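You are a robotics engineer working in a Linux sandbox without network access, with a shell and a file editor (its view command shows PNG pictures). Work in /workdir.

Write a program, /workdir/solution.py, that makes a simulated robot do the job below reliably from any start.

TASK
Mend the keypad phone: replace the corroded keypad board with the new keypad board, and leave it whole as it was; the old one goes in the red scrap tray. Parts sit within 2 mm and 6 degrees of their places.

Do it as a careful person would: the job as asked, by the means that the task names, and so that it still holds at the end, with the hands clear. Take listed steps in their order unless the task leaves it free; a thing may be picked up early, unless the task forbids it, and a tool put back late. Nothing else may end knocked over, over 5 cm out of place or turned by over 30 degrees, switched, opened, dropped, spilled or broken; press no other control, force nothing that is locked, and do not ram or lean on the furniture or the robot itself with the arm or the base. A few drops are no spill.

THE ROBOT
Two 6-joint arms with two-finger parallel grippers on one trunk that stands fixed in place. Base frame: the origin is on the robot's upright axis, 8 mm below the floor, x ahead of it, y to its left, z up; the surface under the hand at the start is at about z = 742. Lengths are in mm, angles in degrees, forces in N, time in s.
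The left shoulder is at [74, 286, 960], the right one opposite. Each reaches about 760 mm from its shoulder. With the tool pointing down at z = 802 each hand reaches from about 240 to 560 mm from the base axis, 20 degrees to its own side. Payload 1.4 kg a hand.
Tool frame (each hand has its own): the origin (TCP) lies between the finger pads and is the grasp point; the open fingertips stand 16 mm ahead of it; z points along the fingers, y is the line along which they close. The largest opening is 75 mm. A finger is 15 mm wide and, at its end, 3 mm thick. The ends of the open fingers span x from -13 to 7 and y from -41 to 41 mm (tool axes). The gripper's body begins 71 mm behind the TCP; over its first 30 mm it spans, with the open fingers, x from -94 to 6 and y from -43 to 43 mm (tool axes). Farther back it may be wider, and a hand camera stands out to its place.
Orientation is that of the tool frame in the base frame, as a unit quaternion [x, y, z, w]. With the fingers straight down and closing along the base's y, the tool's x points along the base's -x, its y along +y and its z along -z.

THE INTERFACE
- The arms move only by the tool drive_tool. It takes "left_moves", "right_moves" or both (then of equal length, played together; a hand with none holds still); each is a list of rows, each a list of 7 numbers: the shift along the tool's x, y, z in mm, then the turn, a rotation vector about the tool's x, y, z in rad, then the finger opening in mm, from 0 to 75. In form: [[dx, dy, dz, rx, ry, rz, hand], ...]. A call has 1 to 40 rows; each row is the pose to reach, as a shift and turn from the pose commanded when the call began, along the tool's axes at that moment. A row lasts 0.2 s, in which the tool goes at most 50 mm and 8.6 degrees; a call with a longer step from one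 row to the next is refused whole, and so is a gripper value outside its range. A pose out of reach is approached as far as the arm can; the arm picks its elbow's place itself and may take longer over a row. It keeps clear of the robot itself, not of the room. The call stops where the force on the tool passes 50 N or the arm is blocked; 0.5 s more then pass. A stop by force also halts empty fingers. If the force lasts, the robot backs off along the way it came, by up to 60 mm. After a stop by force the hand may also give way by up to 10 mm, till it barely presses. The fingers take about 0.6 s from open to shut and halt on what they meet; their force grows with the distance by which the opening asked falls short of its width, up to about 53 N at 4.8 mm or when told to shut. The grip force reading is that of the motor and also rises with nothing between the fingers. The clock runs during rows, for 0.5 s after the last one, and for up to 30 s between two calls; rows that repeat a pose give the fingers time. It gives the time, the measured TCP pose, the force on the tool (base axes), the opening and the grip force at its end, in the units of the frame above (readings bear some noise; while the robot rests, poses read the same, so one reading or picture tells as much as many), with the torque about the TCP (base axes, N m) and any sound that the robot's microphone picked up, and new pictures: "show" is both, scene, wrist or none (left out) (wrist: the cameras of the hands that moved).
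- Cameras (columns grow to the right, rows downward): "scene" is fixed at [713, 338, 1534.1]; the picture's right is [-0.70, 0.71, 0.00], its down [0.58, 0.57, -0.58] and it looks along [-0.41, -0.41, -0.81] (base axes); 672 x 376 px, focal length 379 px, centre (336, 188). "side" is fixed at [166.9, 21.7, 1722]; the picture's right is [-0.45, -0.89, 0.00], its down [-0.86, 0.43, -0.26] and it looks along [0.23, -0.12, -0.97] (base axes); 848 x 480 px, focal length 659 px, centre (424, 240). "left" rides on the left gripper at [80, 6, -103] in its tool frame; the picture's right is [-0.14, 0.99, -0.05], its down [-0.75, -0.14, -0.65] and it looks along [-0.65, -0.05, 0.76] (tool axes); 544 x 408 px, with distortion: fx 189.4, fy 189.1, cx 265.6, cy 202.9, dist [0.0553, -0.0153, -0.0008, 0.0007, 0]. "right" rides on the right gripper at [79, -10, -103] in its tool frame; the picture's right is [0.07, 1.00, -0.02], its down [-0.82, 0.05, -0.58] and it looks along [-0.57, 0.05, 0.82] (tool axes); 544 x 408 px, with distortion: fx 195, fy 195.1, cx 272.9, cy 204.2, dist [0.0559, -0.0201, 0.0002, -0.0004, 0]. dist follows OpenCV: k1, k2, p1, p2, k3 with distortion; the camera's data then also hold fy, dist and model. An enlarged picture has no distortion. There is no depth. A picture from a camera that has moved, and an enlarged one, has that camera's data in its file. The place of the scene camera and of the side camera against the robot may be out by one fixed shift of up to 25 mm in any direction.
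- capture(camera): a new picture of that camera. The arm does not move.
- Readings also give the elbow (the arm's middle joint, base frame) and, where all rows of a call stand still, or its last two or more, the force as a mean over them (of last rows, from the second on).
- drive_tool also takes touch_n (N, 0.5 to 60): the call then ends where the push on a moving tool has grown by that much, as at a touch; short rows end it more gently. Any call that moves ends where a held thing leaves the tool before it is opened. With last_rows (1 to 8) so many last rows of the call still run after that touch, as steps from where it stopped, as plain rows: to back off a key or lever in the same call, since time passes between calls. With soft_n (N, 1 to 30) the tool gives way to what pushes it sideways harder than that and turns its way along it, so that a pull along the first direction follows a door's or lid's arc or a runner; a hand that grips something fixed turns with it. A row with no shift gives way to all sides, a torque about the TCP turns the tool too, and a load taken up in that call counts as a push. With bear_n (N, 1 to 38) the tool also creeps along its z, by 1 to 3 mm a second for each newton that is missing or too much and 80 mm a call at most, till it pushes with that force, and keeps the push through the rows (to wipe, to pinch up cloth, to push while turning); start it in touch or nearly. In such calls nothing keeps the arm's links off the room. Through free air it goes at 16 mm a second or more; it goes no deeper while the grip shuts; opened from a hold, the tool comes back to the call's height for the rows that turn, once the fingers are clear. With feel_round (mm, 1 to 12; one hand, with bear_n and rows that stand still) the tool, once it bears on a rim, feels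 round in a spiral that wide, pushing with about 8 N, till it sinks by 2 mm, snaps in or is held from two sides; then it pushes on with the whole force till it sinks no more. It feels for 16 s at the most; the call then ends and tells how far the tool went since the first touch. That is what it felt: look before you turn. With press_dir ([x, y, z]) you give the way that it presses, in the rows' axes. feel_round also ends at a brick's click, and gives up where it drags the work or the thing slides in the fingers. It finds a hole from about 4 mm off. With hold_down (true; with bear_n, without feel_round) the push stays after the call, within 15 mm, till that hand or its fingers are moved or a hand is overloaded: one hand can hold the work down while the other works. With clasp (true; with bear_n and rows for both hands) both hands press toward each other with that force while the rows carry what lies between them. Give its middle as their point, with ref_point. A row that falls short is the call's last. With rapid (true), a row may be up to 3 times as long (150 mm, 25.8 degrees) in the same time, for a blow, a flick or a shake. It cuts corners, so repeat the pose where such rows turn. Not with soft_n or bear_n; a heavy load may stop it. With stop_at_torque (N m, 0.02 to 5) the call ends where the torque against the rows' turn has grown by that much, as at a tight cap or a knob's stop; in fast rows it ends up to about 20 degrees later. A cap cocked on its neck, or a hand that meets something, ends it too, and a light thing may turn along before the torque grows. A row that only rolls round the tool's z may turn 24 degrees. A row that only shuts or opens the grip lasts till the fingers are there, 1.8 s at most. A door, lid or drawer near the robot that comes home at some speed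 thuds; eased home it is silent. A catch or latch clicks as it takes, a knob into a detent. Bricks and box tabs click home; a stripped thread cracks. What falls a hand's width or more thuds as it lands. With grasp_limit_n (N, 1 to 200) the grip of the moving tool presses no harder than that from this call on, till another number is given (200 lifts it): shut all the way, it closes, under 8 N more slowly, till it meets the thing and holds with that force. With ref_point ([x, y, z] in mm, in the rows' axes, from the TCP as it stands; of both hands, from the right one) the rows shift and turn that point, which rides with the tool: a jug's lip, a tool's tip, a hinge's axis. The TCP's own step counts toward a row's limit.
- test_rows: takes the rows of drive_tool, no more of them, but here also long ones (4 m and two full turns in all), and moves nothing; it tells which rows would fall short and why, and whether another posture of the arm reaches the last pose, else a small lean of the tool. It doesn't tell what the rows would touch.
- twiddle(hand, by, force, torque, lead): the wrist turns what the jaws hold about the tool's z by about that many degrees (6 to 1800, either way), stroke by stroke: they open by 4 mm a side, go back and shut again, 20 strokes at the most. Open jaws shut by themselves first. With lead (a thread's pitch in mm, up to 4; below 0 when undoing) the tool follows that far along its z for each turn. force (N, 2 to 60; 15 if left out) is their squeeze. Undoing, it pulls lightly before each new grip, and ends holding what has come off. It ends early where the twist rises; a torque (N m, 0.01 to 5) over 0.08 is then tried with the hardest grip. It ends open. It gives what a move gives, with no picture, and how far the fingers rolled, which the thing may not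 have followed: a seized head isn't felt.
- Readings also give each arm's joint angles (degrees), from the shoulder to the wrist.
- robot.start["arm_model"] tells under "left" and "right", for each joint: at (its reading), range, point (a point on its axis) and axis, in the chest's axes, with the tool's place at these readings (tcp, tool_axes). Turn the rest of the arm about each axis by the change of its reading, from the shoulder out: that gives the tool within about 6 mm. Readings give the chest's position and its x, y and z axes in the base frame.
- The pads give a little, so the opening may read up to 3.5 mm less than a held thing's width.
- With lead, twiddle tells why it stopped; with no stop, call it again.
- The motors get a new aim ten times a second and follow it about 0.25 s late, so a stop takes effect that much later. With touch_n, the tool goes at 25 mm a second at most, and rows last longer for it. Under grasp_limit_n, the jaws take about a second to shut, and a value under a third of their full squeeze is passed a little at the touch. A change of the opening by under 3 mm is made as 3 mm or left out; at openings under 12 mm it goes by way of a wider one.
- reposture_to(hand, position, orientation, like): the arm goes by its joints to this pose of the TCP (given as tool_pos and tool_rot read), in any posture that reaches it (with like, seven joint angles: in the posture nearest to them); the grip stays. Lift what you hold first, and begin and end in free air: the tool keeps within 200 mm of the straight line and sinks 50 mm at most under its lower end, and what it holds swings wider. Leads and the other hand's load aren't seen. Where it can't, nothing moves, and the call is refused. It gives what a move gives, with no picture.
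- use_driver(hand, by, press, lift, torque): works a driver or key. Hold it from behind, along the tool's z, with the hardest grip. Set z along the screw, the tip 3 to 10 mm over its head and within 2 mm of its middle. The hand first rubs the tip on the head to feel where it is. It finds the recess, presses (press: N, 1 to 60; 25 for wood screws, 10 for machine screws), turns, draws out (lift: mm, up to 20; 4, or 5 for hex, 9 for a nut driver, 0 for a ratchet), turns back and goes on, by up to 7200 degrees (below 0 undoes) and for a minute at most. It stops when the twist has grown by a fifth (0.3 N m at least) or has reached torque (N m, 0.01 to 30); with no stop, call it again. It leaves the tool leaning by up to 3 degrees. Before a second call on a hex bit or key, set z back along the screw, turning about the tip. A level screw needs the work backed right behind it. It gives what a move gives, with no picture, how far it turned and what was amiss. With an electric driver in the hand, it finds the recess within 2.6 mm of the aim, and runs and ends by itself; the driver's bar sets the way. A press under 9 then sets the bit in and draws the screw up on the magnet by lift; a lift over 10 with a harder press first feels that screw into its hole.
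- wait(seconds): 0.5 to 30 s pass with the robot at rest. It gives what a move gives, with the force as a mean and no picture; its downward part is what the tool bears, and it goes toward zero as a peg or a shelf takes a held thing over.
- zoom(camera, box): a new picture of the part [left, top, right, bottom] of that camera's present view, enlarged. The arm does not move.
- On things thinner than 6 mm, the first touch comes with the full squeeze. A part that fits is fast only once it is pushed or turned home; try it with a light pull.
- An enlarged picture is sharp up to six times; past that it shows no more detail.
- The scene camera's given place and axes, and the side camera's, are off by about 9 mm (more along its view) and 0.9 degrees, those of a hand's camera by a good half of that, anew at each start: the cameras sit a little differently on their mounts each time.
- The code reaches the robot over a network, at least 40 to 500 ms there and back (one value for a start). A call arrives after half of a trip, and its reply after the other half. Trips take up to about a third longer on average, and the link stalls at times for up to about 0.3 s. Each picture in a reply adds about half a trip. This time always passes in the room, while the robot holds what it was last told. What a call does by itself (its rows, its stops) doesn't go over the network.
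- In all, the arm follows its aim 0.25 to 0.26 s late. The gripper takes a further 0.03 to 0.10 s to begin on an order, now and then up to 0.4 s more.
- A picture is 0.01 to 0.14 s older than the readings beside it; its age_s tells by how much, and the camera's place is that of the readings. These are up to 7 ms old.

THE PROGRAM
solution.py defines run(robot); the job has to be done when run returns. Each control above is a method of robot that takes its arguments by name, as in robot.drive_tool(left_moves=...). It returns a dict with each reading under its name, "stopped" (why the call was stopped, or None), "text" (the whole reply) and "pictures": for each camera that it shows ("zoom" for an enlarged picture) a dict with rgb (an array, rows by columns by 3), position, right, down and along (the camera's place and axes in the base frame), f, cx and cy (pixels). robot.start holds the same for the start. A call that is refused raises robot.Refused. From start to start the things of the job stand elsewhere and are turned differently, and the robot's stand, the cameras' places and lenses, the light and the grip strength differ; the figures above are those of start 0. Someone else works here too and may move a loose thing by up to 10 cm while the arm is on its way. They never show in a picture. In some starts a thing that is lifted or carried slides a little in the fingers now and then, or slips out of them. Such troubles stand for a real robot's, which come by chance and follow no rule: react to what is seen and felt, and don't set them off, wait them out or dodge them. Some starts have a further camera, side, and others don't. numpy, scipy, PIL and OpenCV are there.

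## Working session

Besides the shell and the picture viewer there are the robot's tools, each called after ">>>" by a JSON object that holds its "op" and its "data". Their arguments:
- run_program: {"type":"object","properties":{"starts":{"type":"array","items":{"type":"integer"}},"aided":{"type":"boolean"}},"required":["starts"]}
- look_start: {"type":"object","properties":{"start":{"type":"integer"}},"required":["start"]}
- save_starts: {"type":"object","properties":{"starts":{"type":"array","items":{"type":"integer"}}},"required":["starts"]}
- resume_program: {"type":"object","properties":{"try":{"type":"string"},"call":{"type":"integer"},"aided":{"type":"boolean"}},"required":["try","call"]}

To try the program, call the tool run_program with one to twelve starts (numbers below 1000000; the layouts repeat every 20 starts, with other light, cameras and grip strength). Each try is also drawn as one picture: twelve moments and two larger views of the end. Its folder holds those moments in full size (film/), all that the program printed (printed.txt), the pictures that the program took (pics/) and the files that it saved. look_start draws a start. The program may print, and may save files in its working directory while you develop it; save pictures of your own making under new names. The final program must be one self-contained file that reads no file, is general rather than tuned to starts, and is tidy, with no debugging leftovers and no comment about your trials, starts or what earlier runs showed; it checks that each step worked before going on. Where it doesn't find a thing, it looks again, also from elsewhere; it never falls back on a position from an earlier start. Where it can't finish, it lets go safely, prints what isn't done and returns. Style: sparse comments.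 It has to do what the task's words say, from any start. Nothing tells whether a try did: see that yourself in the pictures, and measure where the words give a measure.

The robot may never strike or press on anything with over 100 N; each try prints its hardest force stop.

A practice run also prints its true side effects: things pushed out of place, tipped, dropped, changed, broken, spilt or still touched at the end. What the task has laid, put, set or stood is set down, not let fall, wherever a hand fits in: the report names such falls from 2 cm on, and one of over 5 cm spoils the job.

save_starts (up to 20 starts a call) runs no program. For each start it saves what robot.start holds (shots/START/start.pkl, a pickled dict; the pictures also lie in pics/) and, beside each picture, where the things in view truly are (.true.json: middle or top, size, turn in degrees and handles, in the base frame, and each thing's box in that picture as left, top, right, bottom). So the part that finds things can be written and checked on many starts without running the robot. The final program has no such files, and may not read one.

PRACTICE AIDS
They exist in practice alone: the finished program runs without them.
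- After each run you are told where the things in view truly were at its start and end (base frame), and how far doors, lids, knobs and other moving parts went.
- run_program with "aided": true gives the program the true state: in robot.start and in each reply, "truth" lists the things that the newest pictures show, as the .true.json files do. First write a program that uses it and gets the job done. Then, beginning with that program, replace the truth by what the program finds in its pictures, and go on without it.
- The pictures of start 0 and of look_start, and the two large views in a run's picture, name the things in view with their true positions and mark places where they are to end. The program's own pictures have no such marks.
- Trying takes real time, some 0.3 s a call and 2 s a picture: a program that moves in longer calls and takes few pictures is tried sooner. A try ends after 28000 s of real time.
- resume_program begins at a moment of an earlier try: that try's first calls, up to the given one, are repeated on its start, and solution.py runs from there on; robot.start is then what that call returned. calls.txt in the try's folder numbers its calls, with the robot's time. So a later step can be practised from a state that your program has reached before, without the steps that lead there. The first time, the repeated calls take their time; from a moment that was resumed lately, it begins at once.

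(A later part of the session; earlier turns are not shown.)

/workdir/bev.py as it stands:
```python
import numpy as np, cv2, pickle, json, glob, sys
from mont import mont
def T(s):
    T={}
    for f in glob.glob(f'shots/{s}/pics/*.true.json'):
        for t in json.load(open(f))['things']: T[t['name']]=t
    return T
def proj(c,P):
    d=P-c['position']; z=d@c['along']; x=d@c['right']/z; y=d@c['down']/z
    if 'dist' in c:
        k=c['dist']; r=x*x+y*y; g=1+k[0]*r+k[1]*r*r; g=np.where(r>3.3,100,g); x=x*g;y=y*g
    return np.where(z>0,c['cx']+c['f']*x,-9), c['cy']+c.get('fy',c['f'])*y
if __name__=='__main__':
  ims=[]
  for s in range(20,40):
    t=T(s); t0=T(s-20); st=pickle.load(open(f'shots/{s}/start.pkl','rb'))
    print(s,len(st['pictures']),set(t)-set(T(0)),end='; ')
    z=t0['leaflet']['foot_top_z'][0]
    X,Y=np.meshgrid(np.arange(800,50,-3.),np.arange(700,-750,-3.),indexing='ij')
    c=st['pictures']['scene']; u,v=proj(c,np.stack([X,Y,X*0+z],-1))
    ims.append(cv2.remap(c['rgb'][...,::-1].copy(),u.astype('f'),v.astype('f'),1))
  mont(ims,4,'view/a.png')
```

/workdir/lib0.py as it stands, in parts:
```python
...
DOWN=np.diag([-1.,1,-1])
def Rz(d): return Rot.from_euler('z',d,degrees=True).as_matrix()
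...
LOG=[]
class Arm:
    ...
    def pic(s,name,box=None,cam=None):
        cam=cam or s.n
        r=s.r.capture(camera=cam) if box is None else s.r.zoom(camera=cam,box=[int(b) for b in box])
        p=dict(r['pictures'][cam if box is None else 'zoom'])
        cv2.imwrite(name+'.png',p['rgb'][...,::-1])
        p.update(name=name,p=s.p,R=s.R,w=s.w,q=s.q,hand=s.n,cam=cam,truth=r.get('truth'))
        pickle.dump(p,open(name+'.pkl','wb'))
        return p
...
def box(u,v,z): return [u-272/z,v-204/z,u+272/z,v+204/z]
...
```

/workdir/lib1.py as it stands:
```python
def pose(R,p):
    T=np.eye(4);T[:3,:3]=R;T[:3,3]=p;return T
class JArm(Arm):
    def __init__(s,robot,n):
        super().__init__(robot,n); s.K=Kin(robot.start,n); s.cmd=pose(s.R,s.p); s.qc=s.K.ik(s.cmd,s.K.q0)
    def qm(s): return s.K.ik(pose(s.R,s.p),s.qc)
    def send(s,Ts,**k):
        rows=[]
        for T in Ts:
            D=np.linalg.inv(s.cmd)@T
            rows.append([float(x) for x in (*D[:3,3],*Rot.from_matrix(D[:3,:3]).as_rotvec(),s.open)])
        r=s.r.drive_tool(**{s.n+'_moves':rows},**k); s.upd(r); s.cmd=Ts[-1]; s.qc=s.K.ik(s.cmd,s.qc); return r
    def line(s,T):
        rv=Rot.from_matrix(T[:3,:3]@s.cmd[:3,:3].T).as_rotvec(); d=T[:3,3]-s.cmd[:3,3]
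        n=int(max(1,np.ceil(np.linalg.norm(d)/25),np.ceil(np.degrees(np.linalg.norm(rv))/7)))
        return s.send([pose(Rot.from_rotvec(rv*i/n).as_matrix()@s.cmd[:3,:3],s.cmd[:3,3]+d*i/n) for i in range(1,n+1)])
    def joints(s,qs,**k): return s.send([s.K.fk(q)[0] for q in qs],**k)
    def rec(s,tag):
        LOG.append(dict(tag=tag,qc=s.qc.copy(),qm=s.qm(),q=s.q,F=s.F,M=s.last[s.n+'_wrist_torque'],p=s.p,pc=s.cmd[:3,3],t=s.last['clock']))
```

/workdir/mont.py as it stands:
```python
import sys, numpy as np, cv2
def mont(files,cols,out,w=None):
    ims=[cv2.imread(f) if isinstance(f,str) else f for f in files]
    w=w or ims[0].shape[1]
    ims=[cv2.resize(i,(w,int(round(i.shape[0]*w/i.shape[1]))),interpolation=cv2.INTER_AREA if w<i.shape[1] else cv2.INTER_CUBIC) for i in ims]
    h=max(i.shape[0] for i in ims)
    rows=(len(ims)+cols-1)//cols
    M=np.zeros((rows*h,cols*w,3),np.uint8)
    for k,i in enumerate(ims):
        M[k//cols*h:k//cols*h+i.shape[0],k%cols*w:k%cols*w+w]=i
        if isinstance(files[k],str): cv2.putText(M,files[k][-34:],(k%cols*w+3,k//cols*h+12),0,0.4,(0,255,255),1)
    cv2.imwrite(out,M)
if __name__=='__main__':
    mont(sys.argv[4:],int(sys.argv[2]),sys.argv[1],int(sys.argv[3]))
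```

View /workdir/view/a.png

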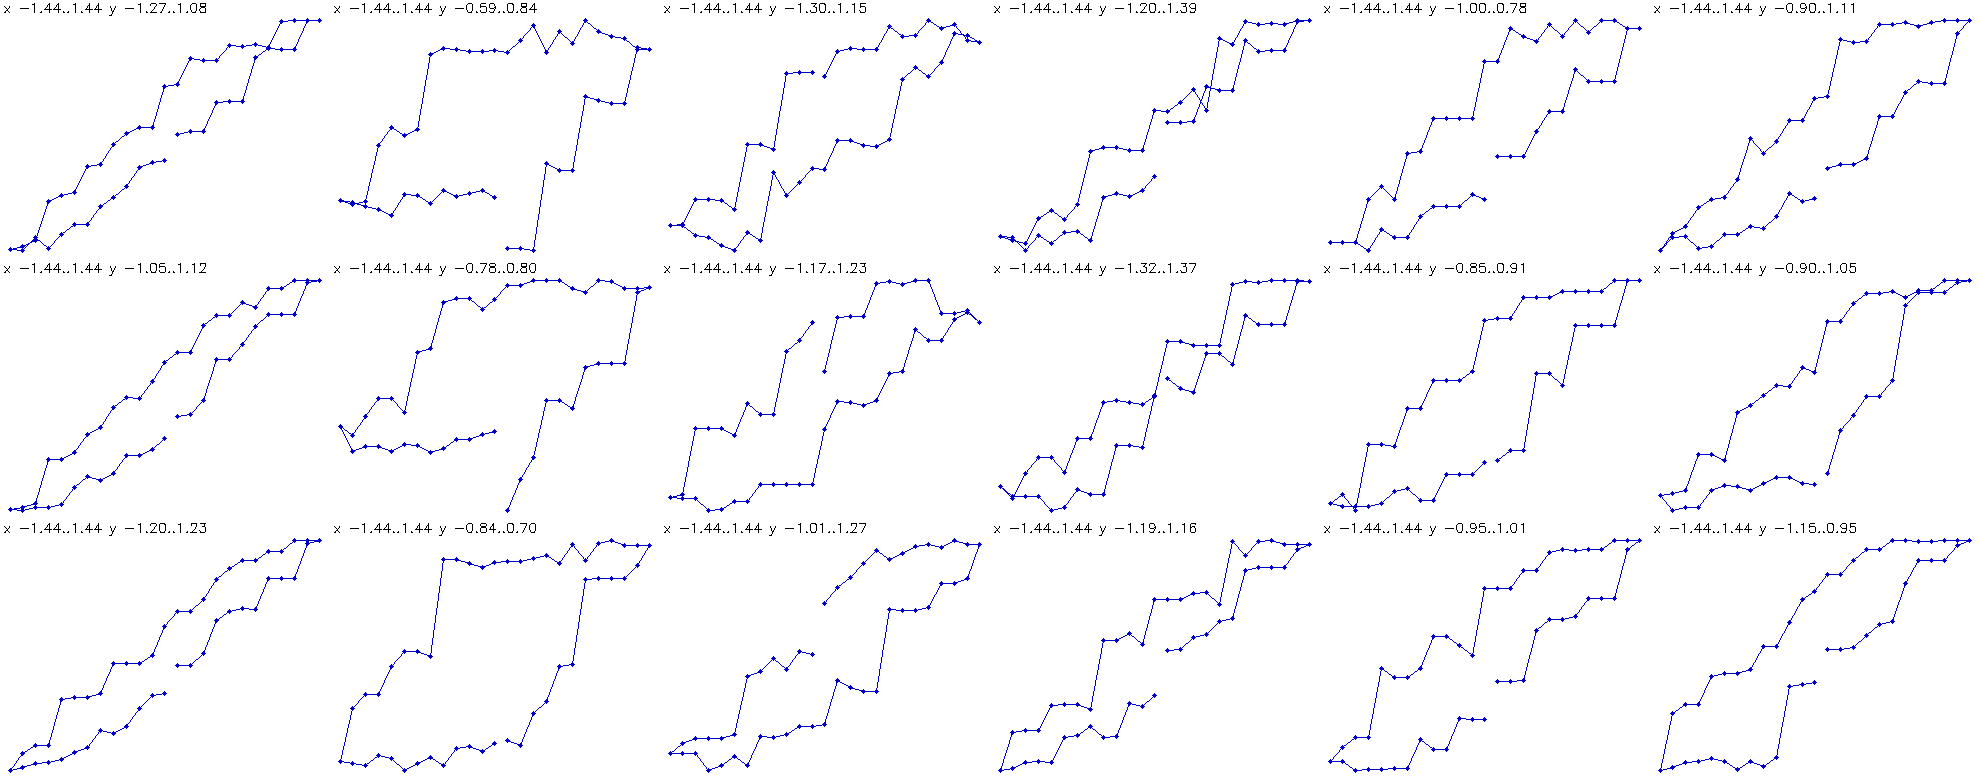

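```bash
cd /workdir
cat > e7.py <<'E'
def run(robot):
    c=np.array([380,-50,760]); yaw=0
    R=JArm(robot,'right'); L=JArm(robot,'left')
    L.line(pose(DOWN,[300,300,950]))
    R.line(pose(Rz(yaw)@DOWN,c+[0,0,70])); R.rec('go')
    q0=R.qc.copy(); sg=np.array([.5,1.4,-.9,.6,.8,.8])
    rng=np.random.default_rng(0)
    V=dict(a=(1,0,12,1,sg),b=(1,.3,14,1,sg),c=(1.4,.3,14,1,sg),d=(.8,.4,14,1,sg),e=(1,.3,28,1,sg),f=(.9,.2,8,2,sg),g=(1,.3,14,1,abs(sg)))
    for tag,(a0,a1,n,rep,sg) in V.items():
        for i in range(8):
            q=q0+np.radians(rng.uniform(-.7,.7,6))
            R.joints([q+np.radians(a)*sg*(-1)**j for j,a in enumerate(np.linspace(a0,a1,n)) for _ in range(rep)]+[q]); R.rec(tag)
            if tag=='b': R.pic(f'b_{i}',box(266,145,1.8))
    pickle.dump(LOG,open('log.pkl','wb'))
E
cat lib0.py kin.py lib1.py e7.py > solution.py
cat > an7.py <<'E'
import pickle,sys,numpy as np
np.set_printoptions(precision=2, suppress=True, linewidth=160)
for r in sys.argv[1:]:
    L=pickle.load(open(r+'/log.pkl','rb')); print(r)
    for tag in sorted({l['tag'] for l in L}-{'go'}):
        E=np.array([np.degrees(l['qm']-l['qc']) for l in L if l['tag']==tag]); P=np.array([l['p']-l['pc'] for l in L if l['tag']==tag])
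        Q=np.array([l['q'][[0,1,3,4,5,6]]-np.degrees(l['qc']) for l in L if l['tag']==tag])
        print(tag,Q.mean(0),Q.std(0),P.mean(0),P.std(0))
E
```

```text
(no output)
```

>>> {"op": "run_program", "data": {"starts": [0,8], "aided": true}}

```text
start 0: the program ran to its end; ended at 231 s after 66 calls; force stops 0; side effects: none; picture: runs/012_start0/film.png
truly, at the start (base frame, mm): new keypad board middle [394.0, -358.0, 752.0], turned 97.0 degrees; grey rubber keypad middle [374.0, -99.0, 772.0], turned -101.0 degrees; small phone display middle [420.0, -108.0, 770.0], turned -101.0 degrees; black back shell middle [398.0, -104.0, 759.0], turned -101.0 degrees; orange front cover middle [398.0, -104.0, 766.0], turned -101.0 degrees; scrap top [499.0, 174.0, 746.0], turned -106.0 degrees; narrow board rest middle [389.0, -360.0, 746.0], turned -90.0 degrees; red scrap tray middle [499.0, 174.0, 755.0], turned -106.0 degrees; leaflet middle [632.0, -152.0, 877.0], turned -102.0 degrees
truly, at the end (base frame, mm): new keypad board middle [394.0, -358.0, 752.0], turned 97.0 degrees; grey rubber keypad middle [374.0, -99.0, 772.0], turned -101.0 degrees; small phone display middle [420.0, -108.0, 770.0], turned -101.0 degrees; black back shell middle [398.0, -104.0, 759.0], turned -101.0 degrees; orange front cover middle [398.0, -104.0, 766.0], turned -101.0 degrees; scrap top [499.0, 174.0, 746.0], turned -106.0 degrees; red scrap tray middle [499.0, 174.0, 755.0], turned -106.0 degrees; leaflet middle [632.0, -152.0, 877.0], turned -102.0 degrees; narrow board rest middle [389.0, -360.0, 746.0], turned -90.0 degrees

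start 8: the program ran to its end; ended at 244 s after 66 calls; force stops 0; side effects: none; picture: runs/012_start8/film.png
truly, at the start (base frame, mm): new keypad board middle [443.0, -297.0, 743.0], turned 96.0 degrees; grey rubber keypad middle [353.0, -17.0, 761.0], turned -93.0 degrees; small phone display middle [398.0, -19.0, 759.0], turned -93.0 degrees; black back shell middle [376.0, -18.0, 749.0], turned -93.0 degrees; orange front cover middle [376.0, -18.0, 756.0], turned -93.0 degrees; scrap top [447.0, 312.0, 737.0], turned -143.0 degrees; narrow board rest middle [441.0, -300.0, 737.0], turned -113.0 degrees; leaflet middle [621.0, -8.0, 859.0], turned -91.0 degrees; red scrap tray middle [447.0, 312.0, 745.0], turned -143.0 degrees
truly, at the end (base frame, mm): new keypad board middle [443.0, -297.0, 743.0], turned 96.0 degrees; grey rubber keypad middle [353.0, -17.0, 761.0], turned -93.0 degrees; small phone display middle [398.0, -19.0, 759.0], turned -93.0 degrees; black back shell middle [376.0, -18.0, 749.0], turned -93.0 degrees; orange front cover middle [376.0, -18.0, 756.0], turned -93.0 degrees; scrap top [447.0, 312.0, 737.0], turned -143.0 degrees; leaflet middle [621.0, -8.0, 859.0], turned -91.0 degrees; red scrap tray middle [447.0, 312.0, 745.0], turned -143.0 degrees; narrow board rest middle [441.0, -300.0, 737.0], turned -113.0 degrees; coiled cable middle [342.0, 748.0, 904.0]
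```

```bash
cd /workdir; python3 an7.py $(ls -d runs/* | tail -2)
```

```text
runs/012_start0
a [-0.06  0.14  0.16  0.01  0.01  0.  ] [0.06 0.17 0.15 0.13 0.06 0.09] [-0.84 -1.18 -1.54] [0.51 0.71 1.38]
b [-0.08  0.23  0.04 -0.05  0.    0.04] [0.07 0.18 0.15 0.06 0.06 0.11] [-0.24 -0.61 -1.66] [0.58 0.46 1.23]
c [-0.03  0.23  0.1  -0.06 -0.02  0.02] [0.06 0.1  0.11 0.08 0.07 0.13] [-0.6  -0.62 -1.93] [0.25 0.24 0.43]
d [ 0.    0.18  0.08 -0.   -0.03  0.  ] [0.07 0.21 0.12 0.18 0.06 0.12] [-0.72 -0.45 -1.59] [0.75 0.7  1.48]
e [-0.07  0.16  0.08  0.   -0.04  0.06] [0.05 0.12 0.1  0.12 0.06 0.06] [-0.64 -0.65 -1.47] [0.31 0.55 0.81]
f [-0.04  0.19  0.06  0.06 -0.07  0.05] [0.06 0.08 0.13 0.09 0.04 0.1 ] [-0.65 -0.61 -1.48] [0.49 0.53 0.53]
g [-0.13  0.19 -0.07  0.01  0.01  0.01] [0.06 0.12 0.08 0.21 0.07 0.13] [ 0.49 -0.74 -1.  ] [0.57 0.59 1.05]
runs/012_start8
a [-0.01  0.27 -0.04  0.04  0.02 -0.11] [0.08 0.15 0.18 0.12 0.09 0.1 ] [-0.49 -0.66 -1.27] [0.57 0.85 1.24]
b [-0.04  0.11  0.13  0.01 -0.02 -0.03] [0.09 0.22 0.1  0.1  0.08 0.07] [-0.96 -0.96 -1.12] [0.39 0.62 1.42]
c [-0.01  0.22  0.08  0.02 -0.01 -0.11] [0.1  0.12 0.09 0.16 0.06 0.07] [-0.95 -1.06 -1.58] [0.54 0.69 0.61]
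d [-0.01  0.25 -0.01  0.01 -0.01 -0.09] [0.12 0.22 0.1  0.13 0.08 0.12] [-0.51 -0.65 -1.33] [0.79 0.49 1.27]
e [-0.04  0.23 -0.    0.1  -0.02 -0.08] [0.05 0.13 0.16 0.09 0.06 0.11] [-0.8  -1.05 -1.23] [0.63 0.53 0.8 ]
f [-0.    0.3   0.06  0.04  0.04 -0.05] [0.12 0.16 0.17 0.1  0.08 0.11] [-1.02 -1.01 -1.77] [0.66 0.76 0.77]
g [ 0.01  0.3  -0.07  0.01 -0.01 -0.07] [0.09 0.15 0.17 0.15 0.07 0.16] [-0.23 -0.34 -1.35] [0.61 0.84 1.45]
```

```bash
cd /workdir
cat > rect0.py <<'E'
import pickle,numpy as np,cv2
from bev import proj
from mont import mont
from scipy.spatial.transform import Rotation as Rot
def rect(f,z,c=(398,-104,750.7),yaw=-11,off=(0,0),s=1.027,k=5.4,ex=(88,52)):
    p=pickle.load(open(f,'rb'))
    X,Y=np.meshgrid(np.arange(-ex[0],ex[0],1/k),np.arange(ex[1],-ex[1],-1/k))
    P=np.stack([X+off[0],Y+off[1],X*0+z],-1)*s@Rot.from_euler('z',yaw,degrees=True).as_matrix().T+c
    u,v=proj(p,P); im=cv2.remap(p['rgb'][...,::-1].copy(),u.astype('f'),v.astype('f'),2)
    o=im.copy()
    for x in range(-80,81,10):
        cv2.line(o,(int((x+ex[0])*k),0),(int((x+ex[0])*k),999),(0,255,255)); cv2.putText(im,str(x),(int((x+ex[0])*k),12),0,.4,(0,0,255))
    for y in range(-50,51,10):
        cv2.line(o,(0,int((ex[1]-y)*k)),(1999,int((ex[1]-y)*k)),(0,255,255)); cv2.putText(im,str(y),(0,int((ex[1]-y)*k)),0,.4,(0,0,255))
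    return cv2.addWeighted(im,.75,o,.25,0)
if __name__=='__main__':
  import sys
  o=eval(sys.argv[1]); yaw=float(sys.argv[2])
  mont([rect('runs/009_start0/shell_side.pkl',4,off=o,yaw=yaw),rect('runs/004_start0/side0.pkl',24.6,off=o,yaw=yaw),rect('runs/008_start0/frame_side.pkl',15.6,off=o,yaw=yaw),rect('runs/008_start0/board_side.pkl',12,off=o,yaw=yaw),rect('runs/004_start0/nb.pkl',0,c=(394,-358,753),yaw=187)],2,'view/a.png')
E
python3 rect0.py "(0,0)" -11
```

```text
(no output)
```

View /workdir/view/a.png

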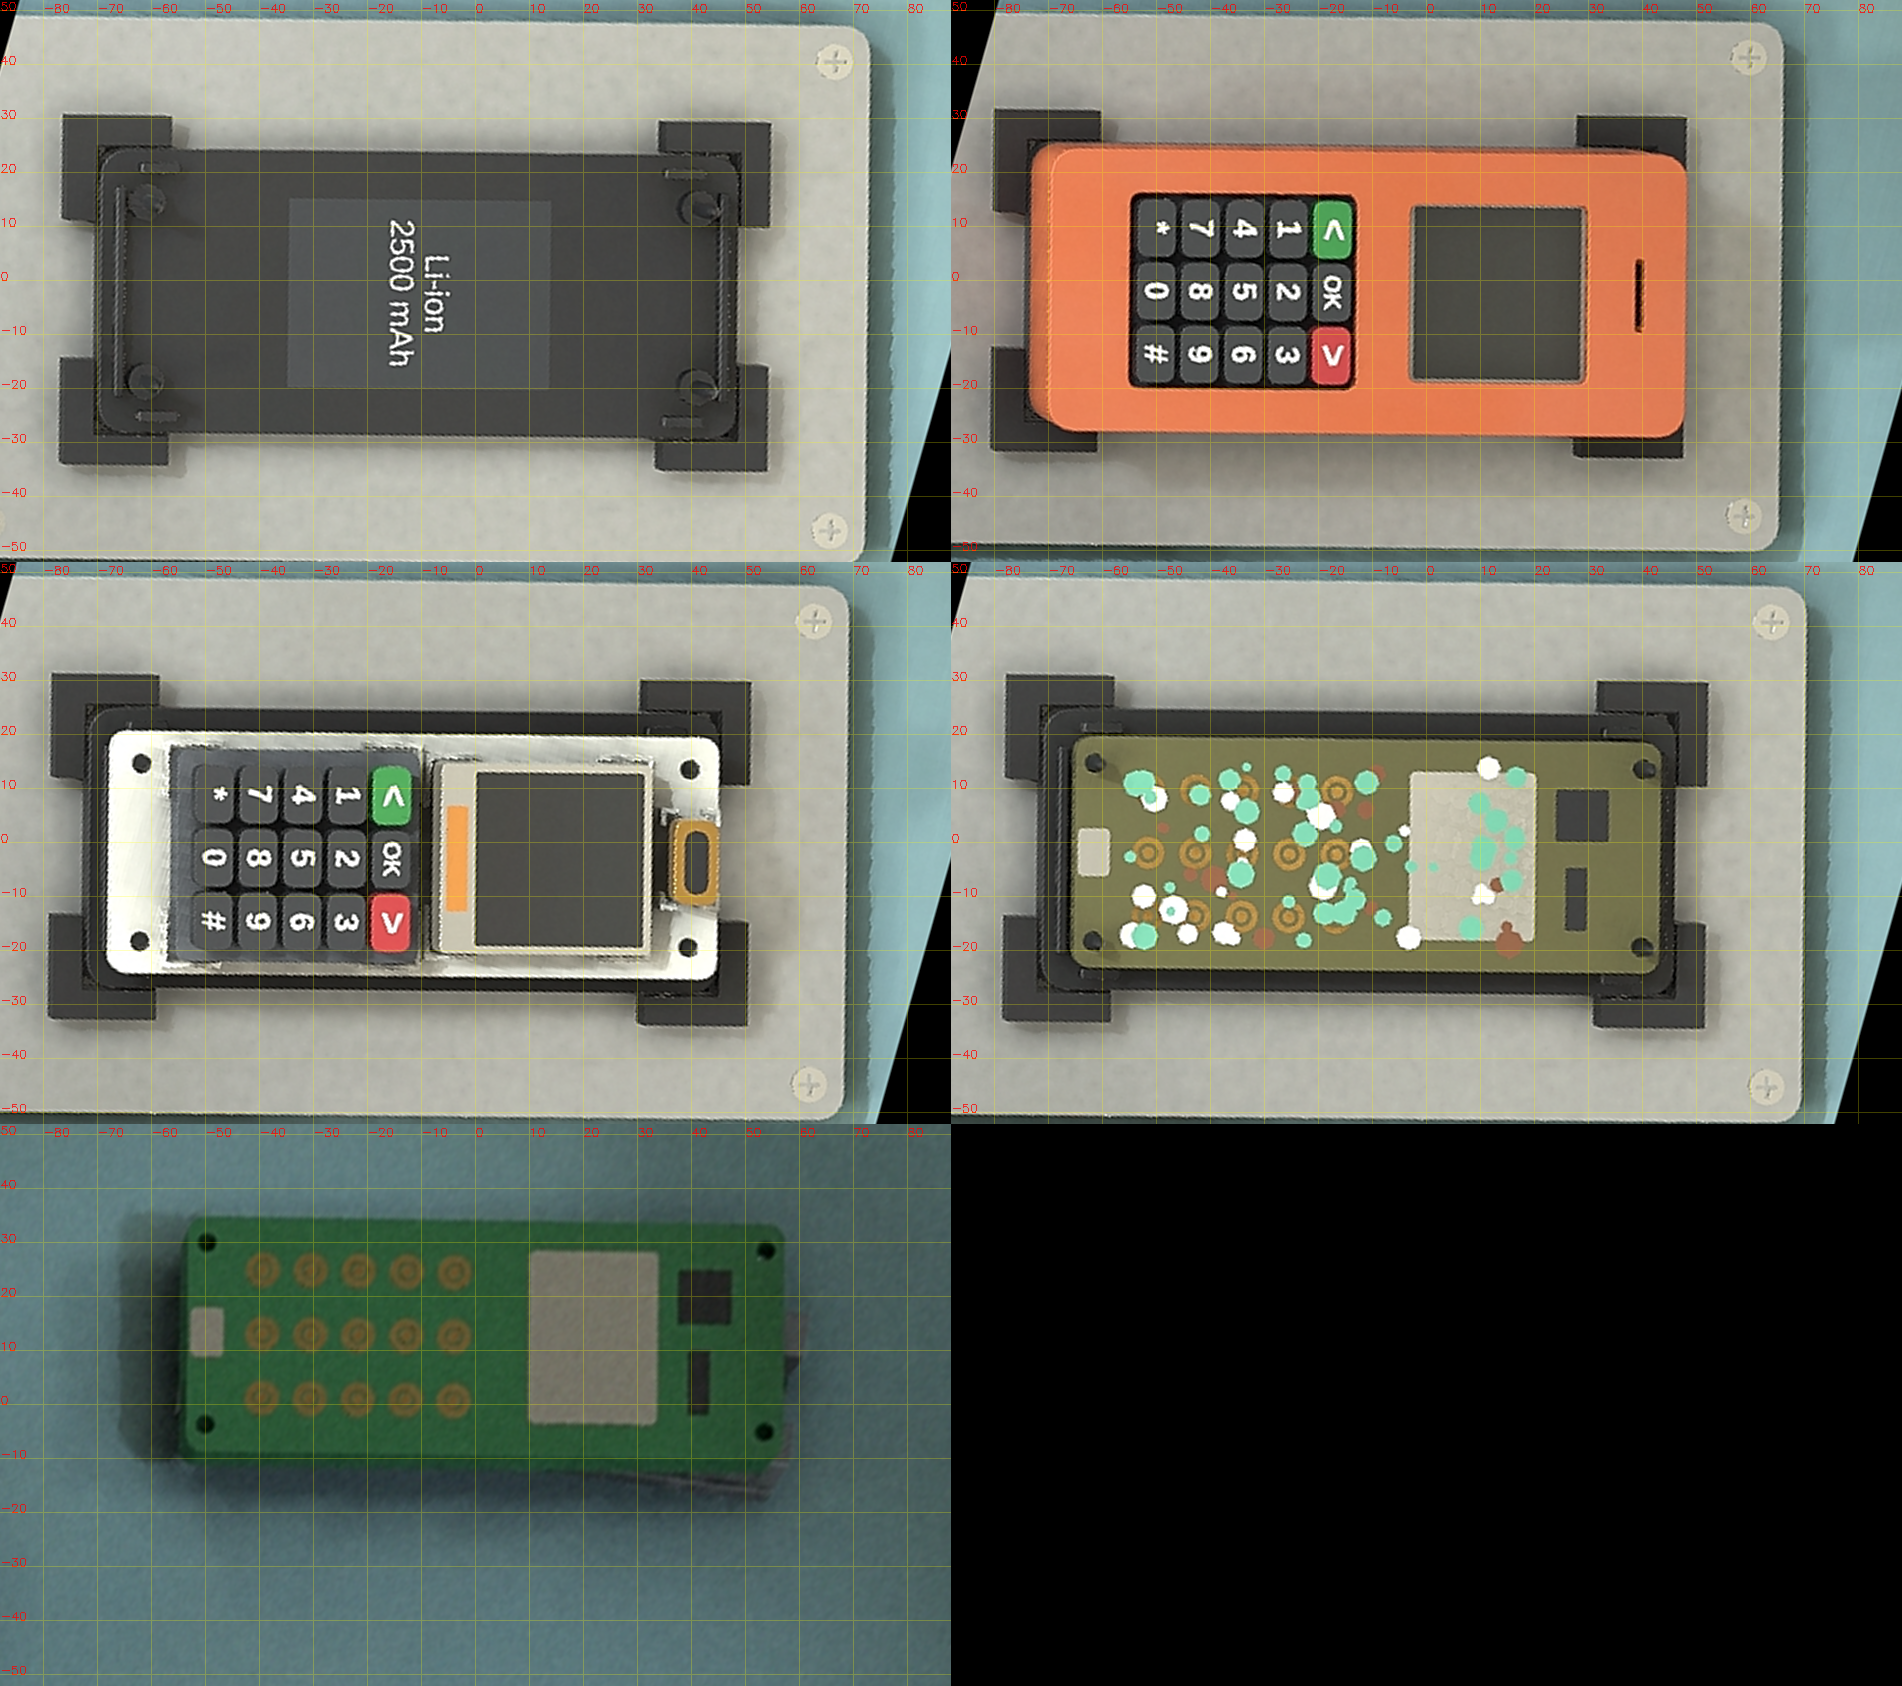

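```bash
cd /workdir; mkdir -p src; cat > src/a_geom.py <<'E'
"""Replace the keypad board of the phone. Lengths in mm; poses are 4 x 4 matrices."""
import cv2
import numpy as np
from scipy.optimize import least_squares
from scipy.spatial.transform import Rotation


class Trouble(Exception):
    pass


# ---------------------------------------------------------------- geometry

def pose(p=(0, 0, 0), rv=(0, 0, 0)):
    T = np.eye(4)
    T[:3, :3] = cv2.Rodrigues(np.array(rv, float))[0]
    T[:3, 3] = p
    return T


def flat(x=0.0, y=0.0, z=0.0, yaw=0.0):
    return pose((x, y, z), (0, 0, np.radians(yaw)))


def inv(T):
    out = np.eye(4)
    out[:3, :3] = T[:3, :3].T
    out[:3, 3] = -T[:3, :3].T @ T[:3, 3]
    return out


def apply(T, P):
    return np.asarray(P, float) @ T[:3, :3].T + T[:3, 3]


def rotvec(T):
    return Rotation.from_matrix(T[:3, :3]).as_rotvec()


def yaw_of(T):
    return np.degrees(np.arctan2(T[1, 0], T[0, 0]))


def tilt_of(T):
    return np.degrees(np.arccos(np.clip(T[2, 2], -1, 1)))


def wrap(a):
    return (a + 180) % 360 - 180


def gap(A, B):
    """Shift (mm) and turn (degrees) that lead from A to B, in A's axes."""
    D = inv(A) @ B
    return np.r_[D[:3, 3], np.degrees(rotvec(D))]


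def between(A, B, t):
    D = inv(A) @ B
    return A @ pose(D[:3, 3] * t, rotvec(D) * t)


def corners(lo, hi):
    return np.array([[x, y, z] for x in (lo[0], hi[0]) for y in (lo[1], hi[1]) for z in (lo[2], hi[2])], float)


E
cat > src/b_vision.py <<'E'
# ---------------------------------------------------------------- pictures and edge fitting

class Picture:
    def __init__(self, data):
        self.rgb = np.ascontiguousarray(data["rgb"])
        self.h, self.w = self.rgb.shape[:2]
        self.f = np.array([data["f"], data.get("fy", data["f"])])
        self.c = np.array([data["cx"], data["cy"]]) - 0.5
        self.dist = data.get("dist")
        self.pose = np.eye(4)
        self.pose[:3, :3] = Rotation.from_matrix(np.c_[data["right"], data["down"], data["along"]]).as_matrix()
        self.pose[:3, 3] = data["position"]
        self.smooth = cv2.GaussianBlur(self.rgb.astype(np.float32), (0, 0), 0.7)
        self.hidden = np.zeros((self.h, self.w), np.uint8)

    def project(self, P):
        xy = P[..., :2] / np.maximum(P[..., 2:], 1.0)
        if self.dist is not None:
            r2 = np.minimum((xy ** 2).sum(-1, keepdims=True), 3.3)
            xy = xy * (1 + self.dist[0] * r2 + self.dist[1] * r2 ** 2)
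        return xy * self.f + self.c

    def sample(self, uv):
        return cv2.remap(self.smooth, uv.astype(np.float32), None, cv2.INTER_LINEAR, borderMode=cv2.BORDER_REPLICATE)

    def shows(self, uv):
        u, v = np.moveaxis(np.round(np.clip(uv, -9, 9999)).astype(int), -1, 0)
        inside = (u > 2) & (v > 2) & (u < self.w - 3) & (v < self.h - 3)
        return inside & (self.hidden[np.clip(v, 0, self.h - 1), np.clip(u, 0, self.w - 1)] == 0)

    def hide(self, P):
        hull = cv2.convexHull(np.clip(self.project(P), -9999, 9999).astype(np.int32))
        cv2.fillConvexPoly(self.hidden, hull, 1)


def behind_box(P, T, lo, hi):
    """Which points (camera frame) a box with pose T hides."""
    eye = inv(T)[:3, 3]
    ray = apply(inv(T), P) - eye
    ray[np.abs(ray) < 1e-9] = 1e-9
    a, b = (np.array(lo) - eye) / ray, (np.array(hi) - eye) / ray
    enter = np.minimum(a, b).max(1)
    return (enter < np.maximum(a, b).min(1)) & (enter < 1)


class Edges:
    """The edge points of a shape that a picture should show. Rows of a shape: see outline()."""

    def __init__(self, pic, shape, T, boxes=()):
        eye = inv(T)[:3, 3]
        P = shape[:, 0:3].copy()
        wall_seen = ((eye - P) * shape[:, 6:9]).sum(1) > 0
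        P[wall_seen, 2] -= shape[wall_seen, 9]
        C = apply(T, P)
        ok = pic.shows(pic.project(C)) & (C[:, 2] > 20)
        for box in boxes:
            ok &= ~behind_box(C, *box)
        self.pic, self.index, self.P, self.tone = pic, np.flatnonzero(ok), P[ok], shape[ok, 10:13]
        self.uv = pic.project(C[ok])
        along = pic.project(apply(T, P[ok] + 0.1 * shape[ok, 3:6])) - self.uv
        outward = pic.project(apply(T, P[ok] + 0.1 * shape[ok, 6:9])) - self.uv
        self.along = along / (np.linalg.norm(along, axis=1, keepdims=True) + 1e-12)
        normal = self.along[:, ::-1] * [1, -1]
        self.normal = normal * np.where((normal * outward).sum(1) < 0, -1, 1)[:, None]

    def profile(self, reach):
        """Along each normal: offsets, the contrast of the expected kind, and the plain slope."""
        s = np.arange(-reach - 1.5, reach + 1.51, 0.5)
        uv = self.uv[:, None] + self.normal[:, None] * s[:, None]
        rgb = sum(self.pic.sample(uv + k * self.along[:, None]) for k in (-1.5, 0, 1.5)) / 3
        tone = (np.log(rgb + 14) * self.tone[:, None]).sum(-1)
        slope = np.linalg.norm(rgb[:, 1:-5] + rgb[:, 2:-4] - rgb[:, 4:-2] - rgb[:, 5:-1], axis=-1)
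        return s[3:-3], tone[:, :-6] - tone[:, 6:], slope

    def match(self, reach):
        s, contrast, slope = self.profile(reach)
        strength = np.sqrt(np.clip(contrast, 0, None)) * np.exp(-0.7 * (s / reach) ** 2)
        rows = np.arange(len(strength))
        k = strength.argmax(1)
        near = np.abs(s - s[k][:, None]) < 1.1
        j = np.clip((slope * near).argmax(1), 1, len(s) - 2)
        a, b, c = slope[rows, j - 1], slope[rows, j], slope[rows, j + 1]
        offset = s[j] + 0.5 * np.clip((a - c) / np.minimum(2 * (a - 2 * b + c), -1e-6), -1, 1)
        self.target = self.uv + self.normal * offset[:, None]
        self.weight = np.clip((contrast[rows, k] - 0.04) / 0.08, 0, 1) * (k > 0) * (k < len(s) - 1)

    def misfit(self, T):
        return ((self.pic.project(apply(T, self.P)) - self.target) * self.normal).sum(1)

    def jacobian(self, T):
        base = self.pic.project(apply(T, self.P))
        steps = [pose(d[:3], np.radians(d[3:])) for d in np.eye(6) * 0.01]
        return np.stack([((self.pic.project(apply(T @ D, self.P)) - base) * self.normal).sum(1) * 100 for D in steps], 1)


def coarse_fit(pic, shape, T, reach, boxes):
    """The best of many small shifts and turns of the shape within its own plane."""
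    e = Edges(pic, shape[::2], T, boxes)
    if len(e.P) < 8:
        return T
    per_mm = pic.f[0] / np.linalg.norm(T[:3, 3])
    s, contrast, _ = e.profile(np.ceil(2.2 * reach * per_mm))
    width = int(reach * per_mm / 5) * 2 + 1
    votes = cv2.blur(cv2.dilate(np.clip(contrast, 0, 0.3).astype(np.float32), np.ones((1, width), np.uint8)), (width, 1))
    J = e.jacobian(T)
    eye = inv(T)[:3, 3]
    ways = np.array([[1, 0, 0, 0, 0, 0], [0, 1, 0, 0, 0, 0], [0, 0, 0, 0, 0, 0.7], [*eye / np.linalg.norm(eye), 0, 0, 0]])
    grid = np.stack(np.meshgrid(*[np.linspace(-reach, reach, n) for n in (13, 13, 7, 3)]), -1).reshape(-1, 4) @ ways
    k = np.clip(np.rint(2 * (grid @ J.T - s[0])).astype(int), 0, len(s) - 1)
    d = grid[(votes[np.arange(len(J)), k].mean(1) - 0.002 * np.linalg.norm(grid, axis=1) / reach).argmax()]
    return T @ pose(d[:3], np.radians(d[3:]))


def fit(pics, shape, T, reach=4.0, boxes=(), slack=(10, 10, 10, 5, 5, 8)):
    """The pose of a shape in the camera's frame, and the share of its edge points that agree."""
    prior = T
    while reach > 2:
        T = coarse_fit(pics[0], shape, T, reach, boxes)
        reach /= 3
    for span, noise in ((7, 2.5), (5, 1.5), (4, 0.9), (3, 0.6), (3, 0.5)):
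        sets = [e for e in (Edges(pic, shape, T, boxes) for pic in pics) if len(e.P)]
        if sum(len(e.P) for e in sets) < 16:
            return T, 0.0
        for e in sets:
            e.match(span)
        weight = np.concatenate([e.weight for e in sets])
        J = np.vstack([e.jacobian(T) for e in sets])
        hold = (3 * noise / np.array(slack, float)) ** 2
        for _ in range(4):
            r = np.concatenate([e.misfit(T) for e in sets])
            w = weight / (1 + (r / noise) ** 2)
            d = -np.linalg.solve((J.T * w) @ J + np.diag(hold), (J.T * w) @ r + hold * gap(prior, T))
            T = T @ pose(d[:3], np.radians(d[3:]))
    good = (np.abs(r) < 1.2) & (weight > 0)
    lengthwise = np.abs(shape[np.concatenate([e.index for e in sets]), 6]) < 0.7
    return T, min(good[part].sum() / (part.sum() + 2) for part in (lengthwise, ~lengthwise))


E
cat > shp.py <<'E'
exec(open('/workdir/src/a_geom.py').read()); exec(open('/workdir/src/b_vision.py').read())
import pickle, glob
from mont import mont
np.set_printoptions(precision=2, suppress=True, linewidth=170)
LIGHT = (1/3, 1/3, 1/3); DARK = (-1/3, -1/3, -1/3); ORANGE = (0.8, -0.3, -0.5); GREY = (1.4, -0.8, -0.6)
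GREEN = (-0.4, 1.2, -0.8); OLIVE = (0.5, 0.7, -1.0); PALE=(1,0,0)
def neg(t): return tuple(-x for x in t)
def line(a, b, z, tone, wall=0.0, step=2.0):
    a, b = np.array(a, float), np.array(b, float)
    n = NPTS.setdefault(next(CNT), max(1, int(round(np.linalg.norm(b - a) / step))))
    t = (b - a) / np.linalg.norm(b - a)
    return [[*(a + (b - a) * (i + 0.5) / n), z, *t, 0, t[1], -t[0], 0, wall, *tone] for i in range(n)]
def rect(x0, x1, y0, y1, z, tone, wall=0.0, r=1.0, hole=False, step=2.0):
    sides = [((x0 + r, y0), (x1 - r, y0)), ((x1, y0 + r), (x1, y1 - r)), ((x1 - r, y1), (x0 + r, y1)), ((x0, y1 - r), (x0, y0 + r))]
    return [row for s in sides for row in line(*(s[::-1] if hole else s), z, tone, wall, step)]
def disc(x, y, r, z, tone, n=8):
    return [[x + r * c, y + r * s, z, -s, c, 0, c, s, 0, 0, *tone] for c, s in ((np.cos(a), np.sin(a)) for a in np.arange(n) * 2 * np.pi / n)]
def mirrored(rows):
    return [list(np.array(r) * ([sx, sy, 1] * 3 + [1] * 4)) for r in rows for sx in (1, -1) for sy in (1, -1)]
import itertools
NPTS={}
P0=dict(px=85,py=49.3,bx=65.4,by=32.3,bxi=45.1,byi=13,bz=4,sy=26,sx=59,
 cz=24.6,ch=18.6,cy=26,k0=-44,k1=-2,ky=18,kw=1.5,d0=7.7,d1=40.8,dy=16.5,
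 fx=56,fy=22,fz=15.6,fh=3.6,hx=50.5,hy=16.5,hr=1.8,
 ox=54,oy=21,oz=12,oh=3,s0=8,s1=31,shy=15.7,a0=35,a1=44.7,a2=2.3,a3=12.2,b0=36.7,b1=40.5,b2=-14,b3=-2.3,m0=-53.4,m1=-47.6,my=4.5,q0=-40.5,qs=8.7,qy=11.6,qr=3,pz=.2)
def shapes(p):
    global CNT
    CNT=itertools.count(); g=type('o',(),p); S={}
    S['holder']=rect(-g.px,g.px,-g.py,g.py,0,GREY,8,6,step=3)+mirrored(line((g.bx,g.byi+1),(g.bx,g.by-1),g.bz,DARK,g.bz,1)+line((g.bx-1,g.by),(g.bxi+1,g.by),g.bz,DARK,g.bz,1)+line((g.bxi,g.by-1),(g.bxi,27.5),g.bz,DARK,g.bz,1)+line((60.5,g.byi),(g.bx-1,g.byi),g.bz,DARK,g.bz,1))
    S['shell']=mirrored(line((42,g.sy),(0,g.sy),6,DARK,6,3)+line((g.sx,0),(g.sx,11),6,DARK,6))
    S['cover']=rect(-59,59,-g.cy,g.cy,g.cz,ORANGE,g.ch,7)+rect(g.k0,g.k1,-g.ky,g.ky,g.cz,ORANGE,g.kw,3,True)+rect(g.d0,g.d1,-g.dy,g.dy,g.cz,ORANGE,0,2,True)
    S['frame']=rect(-g.fx,g.fx,-g.fy,g.fy,g.fz,PALE,g.fh,4.5,step=1.5)+mirrored(disc(g.hx,g.hy,g.hr,g.fz,DARK))
    z=g.oz+g.pz
    for n,t in(('old',OLIVE),('new',GREEN)):
        S[n]=rect(-g.ox,g.ox,-g.oy,g.oy,g.oz,t,g.oh,4)+rect(g.s0,g.s1,-g.shy,g.shy,z,neg(t),r=2)+rect(g.a0,g.a1,g.a2,g.a3,z,neg(t))+rect(g.b0,g.b1,g.b2,g.b3,z,neg(t))+rect(g.m0,g.m1,-g.my,g.my,z,neg(t))[:-3]
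    S['new']+=[r for i in range(5) for j in(-1,0,1) for r in disc(g.q0+g.qs*i,g.qy*j,g.qr,z,(1,-.7,-.3),4)]
    return {k:np.array(v) for k,v in S.items()}
def draw(pic,items,k=1.5):
    im=cv2.resize(pic.rgb[...,::-1],None,fx=k,fy=k,interpolation=cv2.INTER_CUBIC)
    for shape,T,boxes in items:
        e=Edges(pic,shape,T,boxes)
        if not len(e.P): continue
        e.match(3); r=e.misfit(T)
        for uv,a,w in zip(e.uv,r,e.weight):
            cv2.circle(im,tuple(np.rint(((uv+.5)*k-.5)*16).astype(int).tolist()),16,(0,255,0) if abs(a)<1.2 and w>0 else (255,0,255),-1,cv2.LINE_AA,4)
    return im
FINGER=np.array([[8.5,-1,17.5],[8.5,4.5,17.5],[-7,-1,17.5],[-7,4.5,17.5],[9,-1,-50],[9,36,-50],[-70,-1,-50],[-70,36,-50],[-35,-1,-3]],float)
def load(f):
    d=pickle.load(open(f,'rb')); pic=Picture(d); pic.d=d
    Tt=np.eye(4);Tt[:3,:3]=d['R'];Tt[:3,3]=d['p']; pic.tool=Tt
    for s in(1,-1): pic.hide(apply(inv(pic.pose)@Tt,(FINGER+[0,d['w']/2,0])*[1,s,1]))
    return pic
E
cat > ba.py <<'E'
from shp import *
S=shapes(P0); sc=1.027
def unit(T): T=T.copy(); T[:3,3]/=sc; return T
W=flat(398,-104,750.7,-11)
V=[(f,'cover') for f in ['runs/004_start0/a.pkl','runs/004_start0/b.pkl','runs/004_start0/c.pkl','runs/006_start0/g.pkl','runs/011_start0/d1_0.pkl']]
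V+=[(f'runs/008_start0/{n}.pkl','frame') for n in 'frame_a frame_b frame_c frame_d fg0'.split()]
V+=[(f'runs/008_start0/{n}.pkl','old') for n in 'board_a board_b board_c board_d bg0'.split()]
V+=[(f'runs/009_start0/shell_{n}.pkl','shell') for n in 'a a2 b c d'.split()]
V+=[(f'runs/009_start0/nb_{n}.pkl','new') for n in 'abcd']
BOX=dict(cover=[((-60,-27,0),(60,27,25))],frame=[((-57,-23,8),(57,23,16)),((-45,-19,8),(55,19,24))],old=[((-55,-22,8),(55,22,13))],shell=[],new=[])
def full(S,k): return S[k] if k=='new' else np.vstack([S['holder'],S[k]])
obs=[]; P=dict(P0)
for f,k in V:
    pic=load(f); T=unit(inv(pic.pose)@(W if k!='new' else flat(394,-358,753-12.3,187)))
    T1,q=fit([pic],full(S,k),T,14); obs.append([pic,k,T1,T])
names=list(P0)
for it in range(3):
    S=shapes(P); E=[]
    for o in obs:
        pic,k,T,_=o; sh=full(S,k); keep=np.ones(len(sh),bool)
        for lo,hi in BOX[k]: keep[:len(S['holder'])]&=~behind_box(apply(T,S['holder'][:,:3]),T,lo,hi)
        o[2],q=fit([pic],sh[keep],T,2); e=Edges(pic,sh[keep],o[2]); e.match(3); e.idx=np.flatnonzero(keep)[e.index]; e.wall=e.P[:,2]!=sh[e.idx,2]; e.keep=keep; e.q=q; E.append(e)
    def res(x):
        S=shapes(dict(zip(names,x))); out=[(x[:len(names)]-np.array(list(P0.values())))*.5]
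        for i,(o,e) in enumerate(zip(obs,E)):
            sh=full(S,o[1])[e.idx]; e.P=sh[:,:3].copy(); e.P[:,2]-=e.wall*sh[:,9]; d=x[len(names)+6*i:][:6]
            out.append(e.misfit(o[2]@pose(d[:3],np.radians(d[3:])))*e.weight)
        return np.concatenate(out)
    r=least_squares(res,np.r_[list(P.values()),np.zeros(6*len(obs))],loss='soft_l1',f_scale=.3,max_nfev=8)
    P=dict(zip(names,r.x)); print(np.median(abs(r.fun)))
print({k:round(float(v),2) for k,v in P.items()}); pickle.dump(P,open('P.pkl','wb'))
S=shapes(P)
for (f,k),o,e in zip(V,obs,E):
    Tc=inv(o[0].tool)@o[0].pose
    def tool(T): T=T.copy(); T[:3,3]*=sc; return inv(T)@inv(Tc)
    print(f[-12:],round(e.q,2),gap(tool(o[3]),tool(o[2])))
mont([draw(o[0],[(full(S,o[1])[e.keep],o[2],())],1.2) for o,e in list(zip(obs,E))[::2]],3,'view/a.png')
E
time python3 ba.py
```

```text
0.14913872394528704
0.08287130341139795
0.07526201362851392
{'px': 85.18, 'py': 50.22, 'bx': 65.07, 'by': 32.16, 'bxi': 45.84, 'byi': 12.98, 'bz': 5.03, 'sy': 25.99, 'sx': 58.91, 'cz': 24.67, 'ch': 18.22, 'cy': 26.03, 'k0': -44.19, 'k1': -2.47, 'ky': 17.97, 'kw': -0.26, 'd0': 7.71, 'd1': 40.52, 'dy': 16.19, 'fx': 56.44, 'fy': 22.38, 'fz': 15.43, 'fh': 3.11, 'hx': 50.91, 'hy': 16.28, 'hr': 1.62, 'ox': 54.21, 'oy': 21.33, 'oz': 12.18, 'oh': 3.29, 's0': 7.58, 's1': 31.03, 'shy': 15.59, 'a0': 34.77, 'a1': 44.52, 'a2': 2.89, 'a3': 12.63, 'b0': 36.7, 'b1': 40.65, 'b2': -13.61, 'b3': -1.93, 'm0': -53.9, 'm1': -47.84, 'my': 4.45, 'q0': -40.66, 'qs': 8.7, 'qy': 11.62, 'qr': 2.96, 'pz': 0.14}
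start0/a.pkl 0.93 [-0.33  9.76  8.46 -3.22 -3.17  2.76]
start0/b.pkl 0.94 [-0.86  9.54  8.23 -3.18 -3.16  2.86]
start0/c.pkl 0.97 [-0.99  9.67  8.14 -3.19 -3.11  2.77]
start0/g.pkl 0.96 [-0.87 10.06  8.36 -3.25 -3.12  2.73]
rt0/d1_0.pkl 0.96 [-0.31 10.13  9.22 -3.2  -3.34  2.75]
/frame_a.pkl 0.92 [-0.35 10.37  8.07 -3.1  -3.39  2.72]
/frame_b.pkl 0.26 [ 6.19 15.24 -5.83  1.85 -2.69  2.33]
/frame_c.pkl 0.86 [-5.14 11.72 10.89  1.86 -3.6   2.82]
/frame_d.pkl 0.59 [ 12.86  14.75 -17.14   2.86   0.99   2.25]
art0/fg0.pkl 0.4 [-0.27  8.38  0.6  -0.01 -0.8   2.03]
/board_a.pkl 0.96 [ 0.37 11.44  8.15 -3.12 -3.17  2.94]
/board_b.pkl 0.97 [-0.   10.59  8.2  -2.93 -3.53  2.61]
/board_c.pkl 0.96 [-5.22 11.76 10.98  2.16 -3.61  2.89]
/board_d.pkl 0.91 [-3.81  8.98  8.    3.22 -2.86  2.58]
art0/bg0.pkl 0.96 [-1.01  9.72  8.51 -3.16 -3.17  2.77]
/shell_a.pkl 0.99 [ 0.59 11.81  8.69 -3.03 -3.24  2.64]
shell_a2.pkl 0.96 [-0.06 11.4   7.97 -3.11 -3.22  2.57]
/shell_b.pkl 0.98 [ 0.13 10.99  8.54 -2.95 -3.47  2.6 ]
/shell_c.pkl 0.96 [-4.75 11.82 10.81  2.1  -3.59  2.89]
/shell_d.pkl 0.86 [-6.42 11.82  9.54  2.93 -3.36  2.61]
rt0/nb_a.pkl 0.91 [-4.26  3.    7.71 -0.13 -4.82  2.74]
rt0/nb_b.pkl 0.95 [-3.85  2.06  7.9  -0.1  -4.78  2.82]
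rt0/nb_c.pkl 0.97 [ 1.57  6.06  6.11  4.9  -0.53  2.76]
rt0/nb_d.pkl 0.94 [-9.51  9.28  4.52 -4.79 -0.65  2.58]
real	0m37.887s
user	0m42.006s
sys	0m0.442s
```

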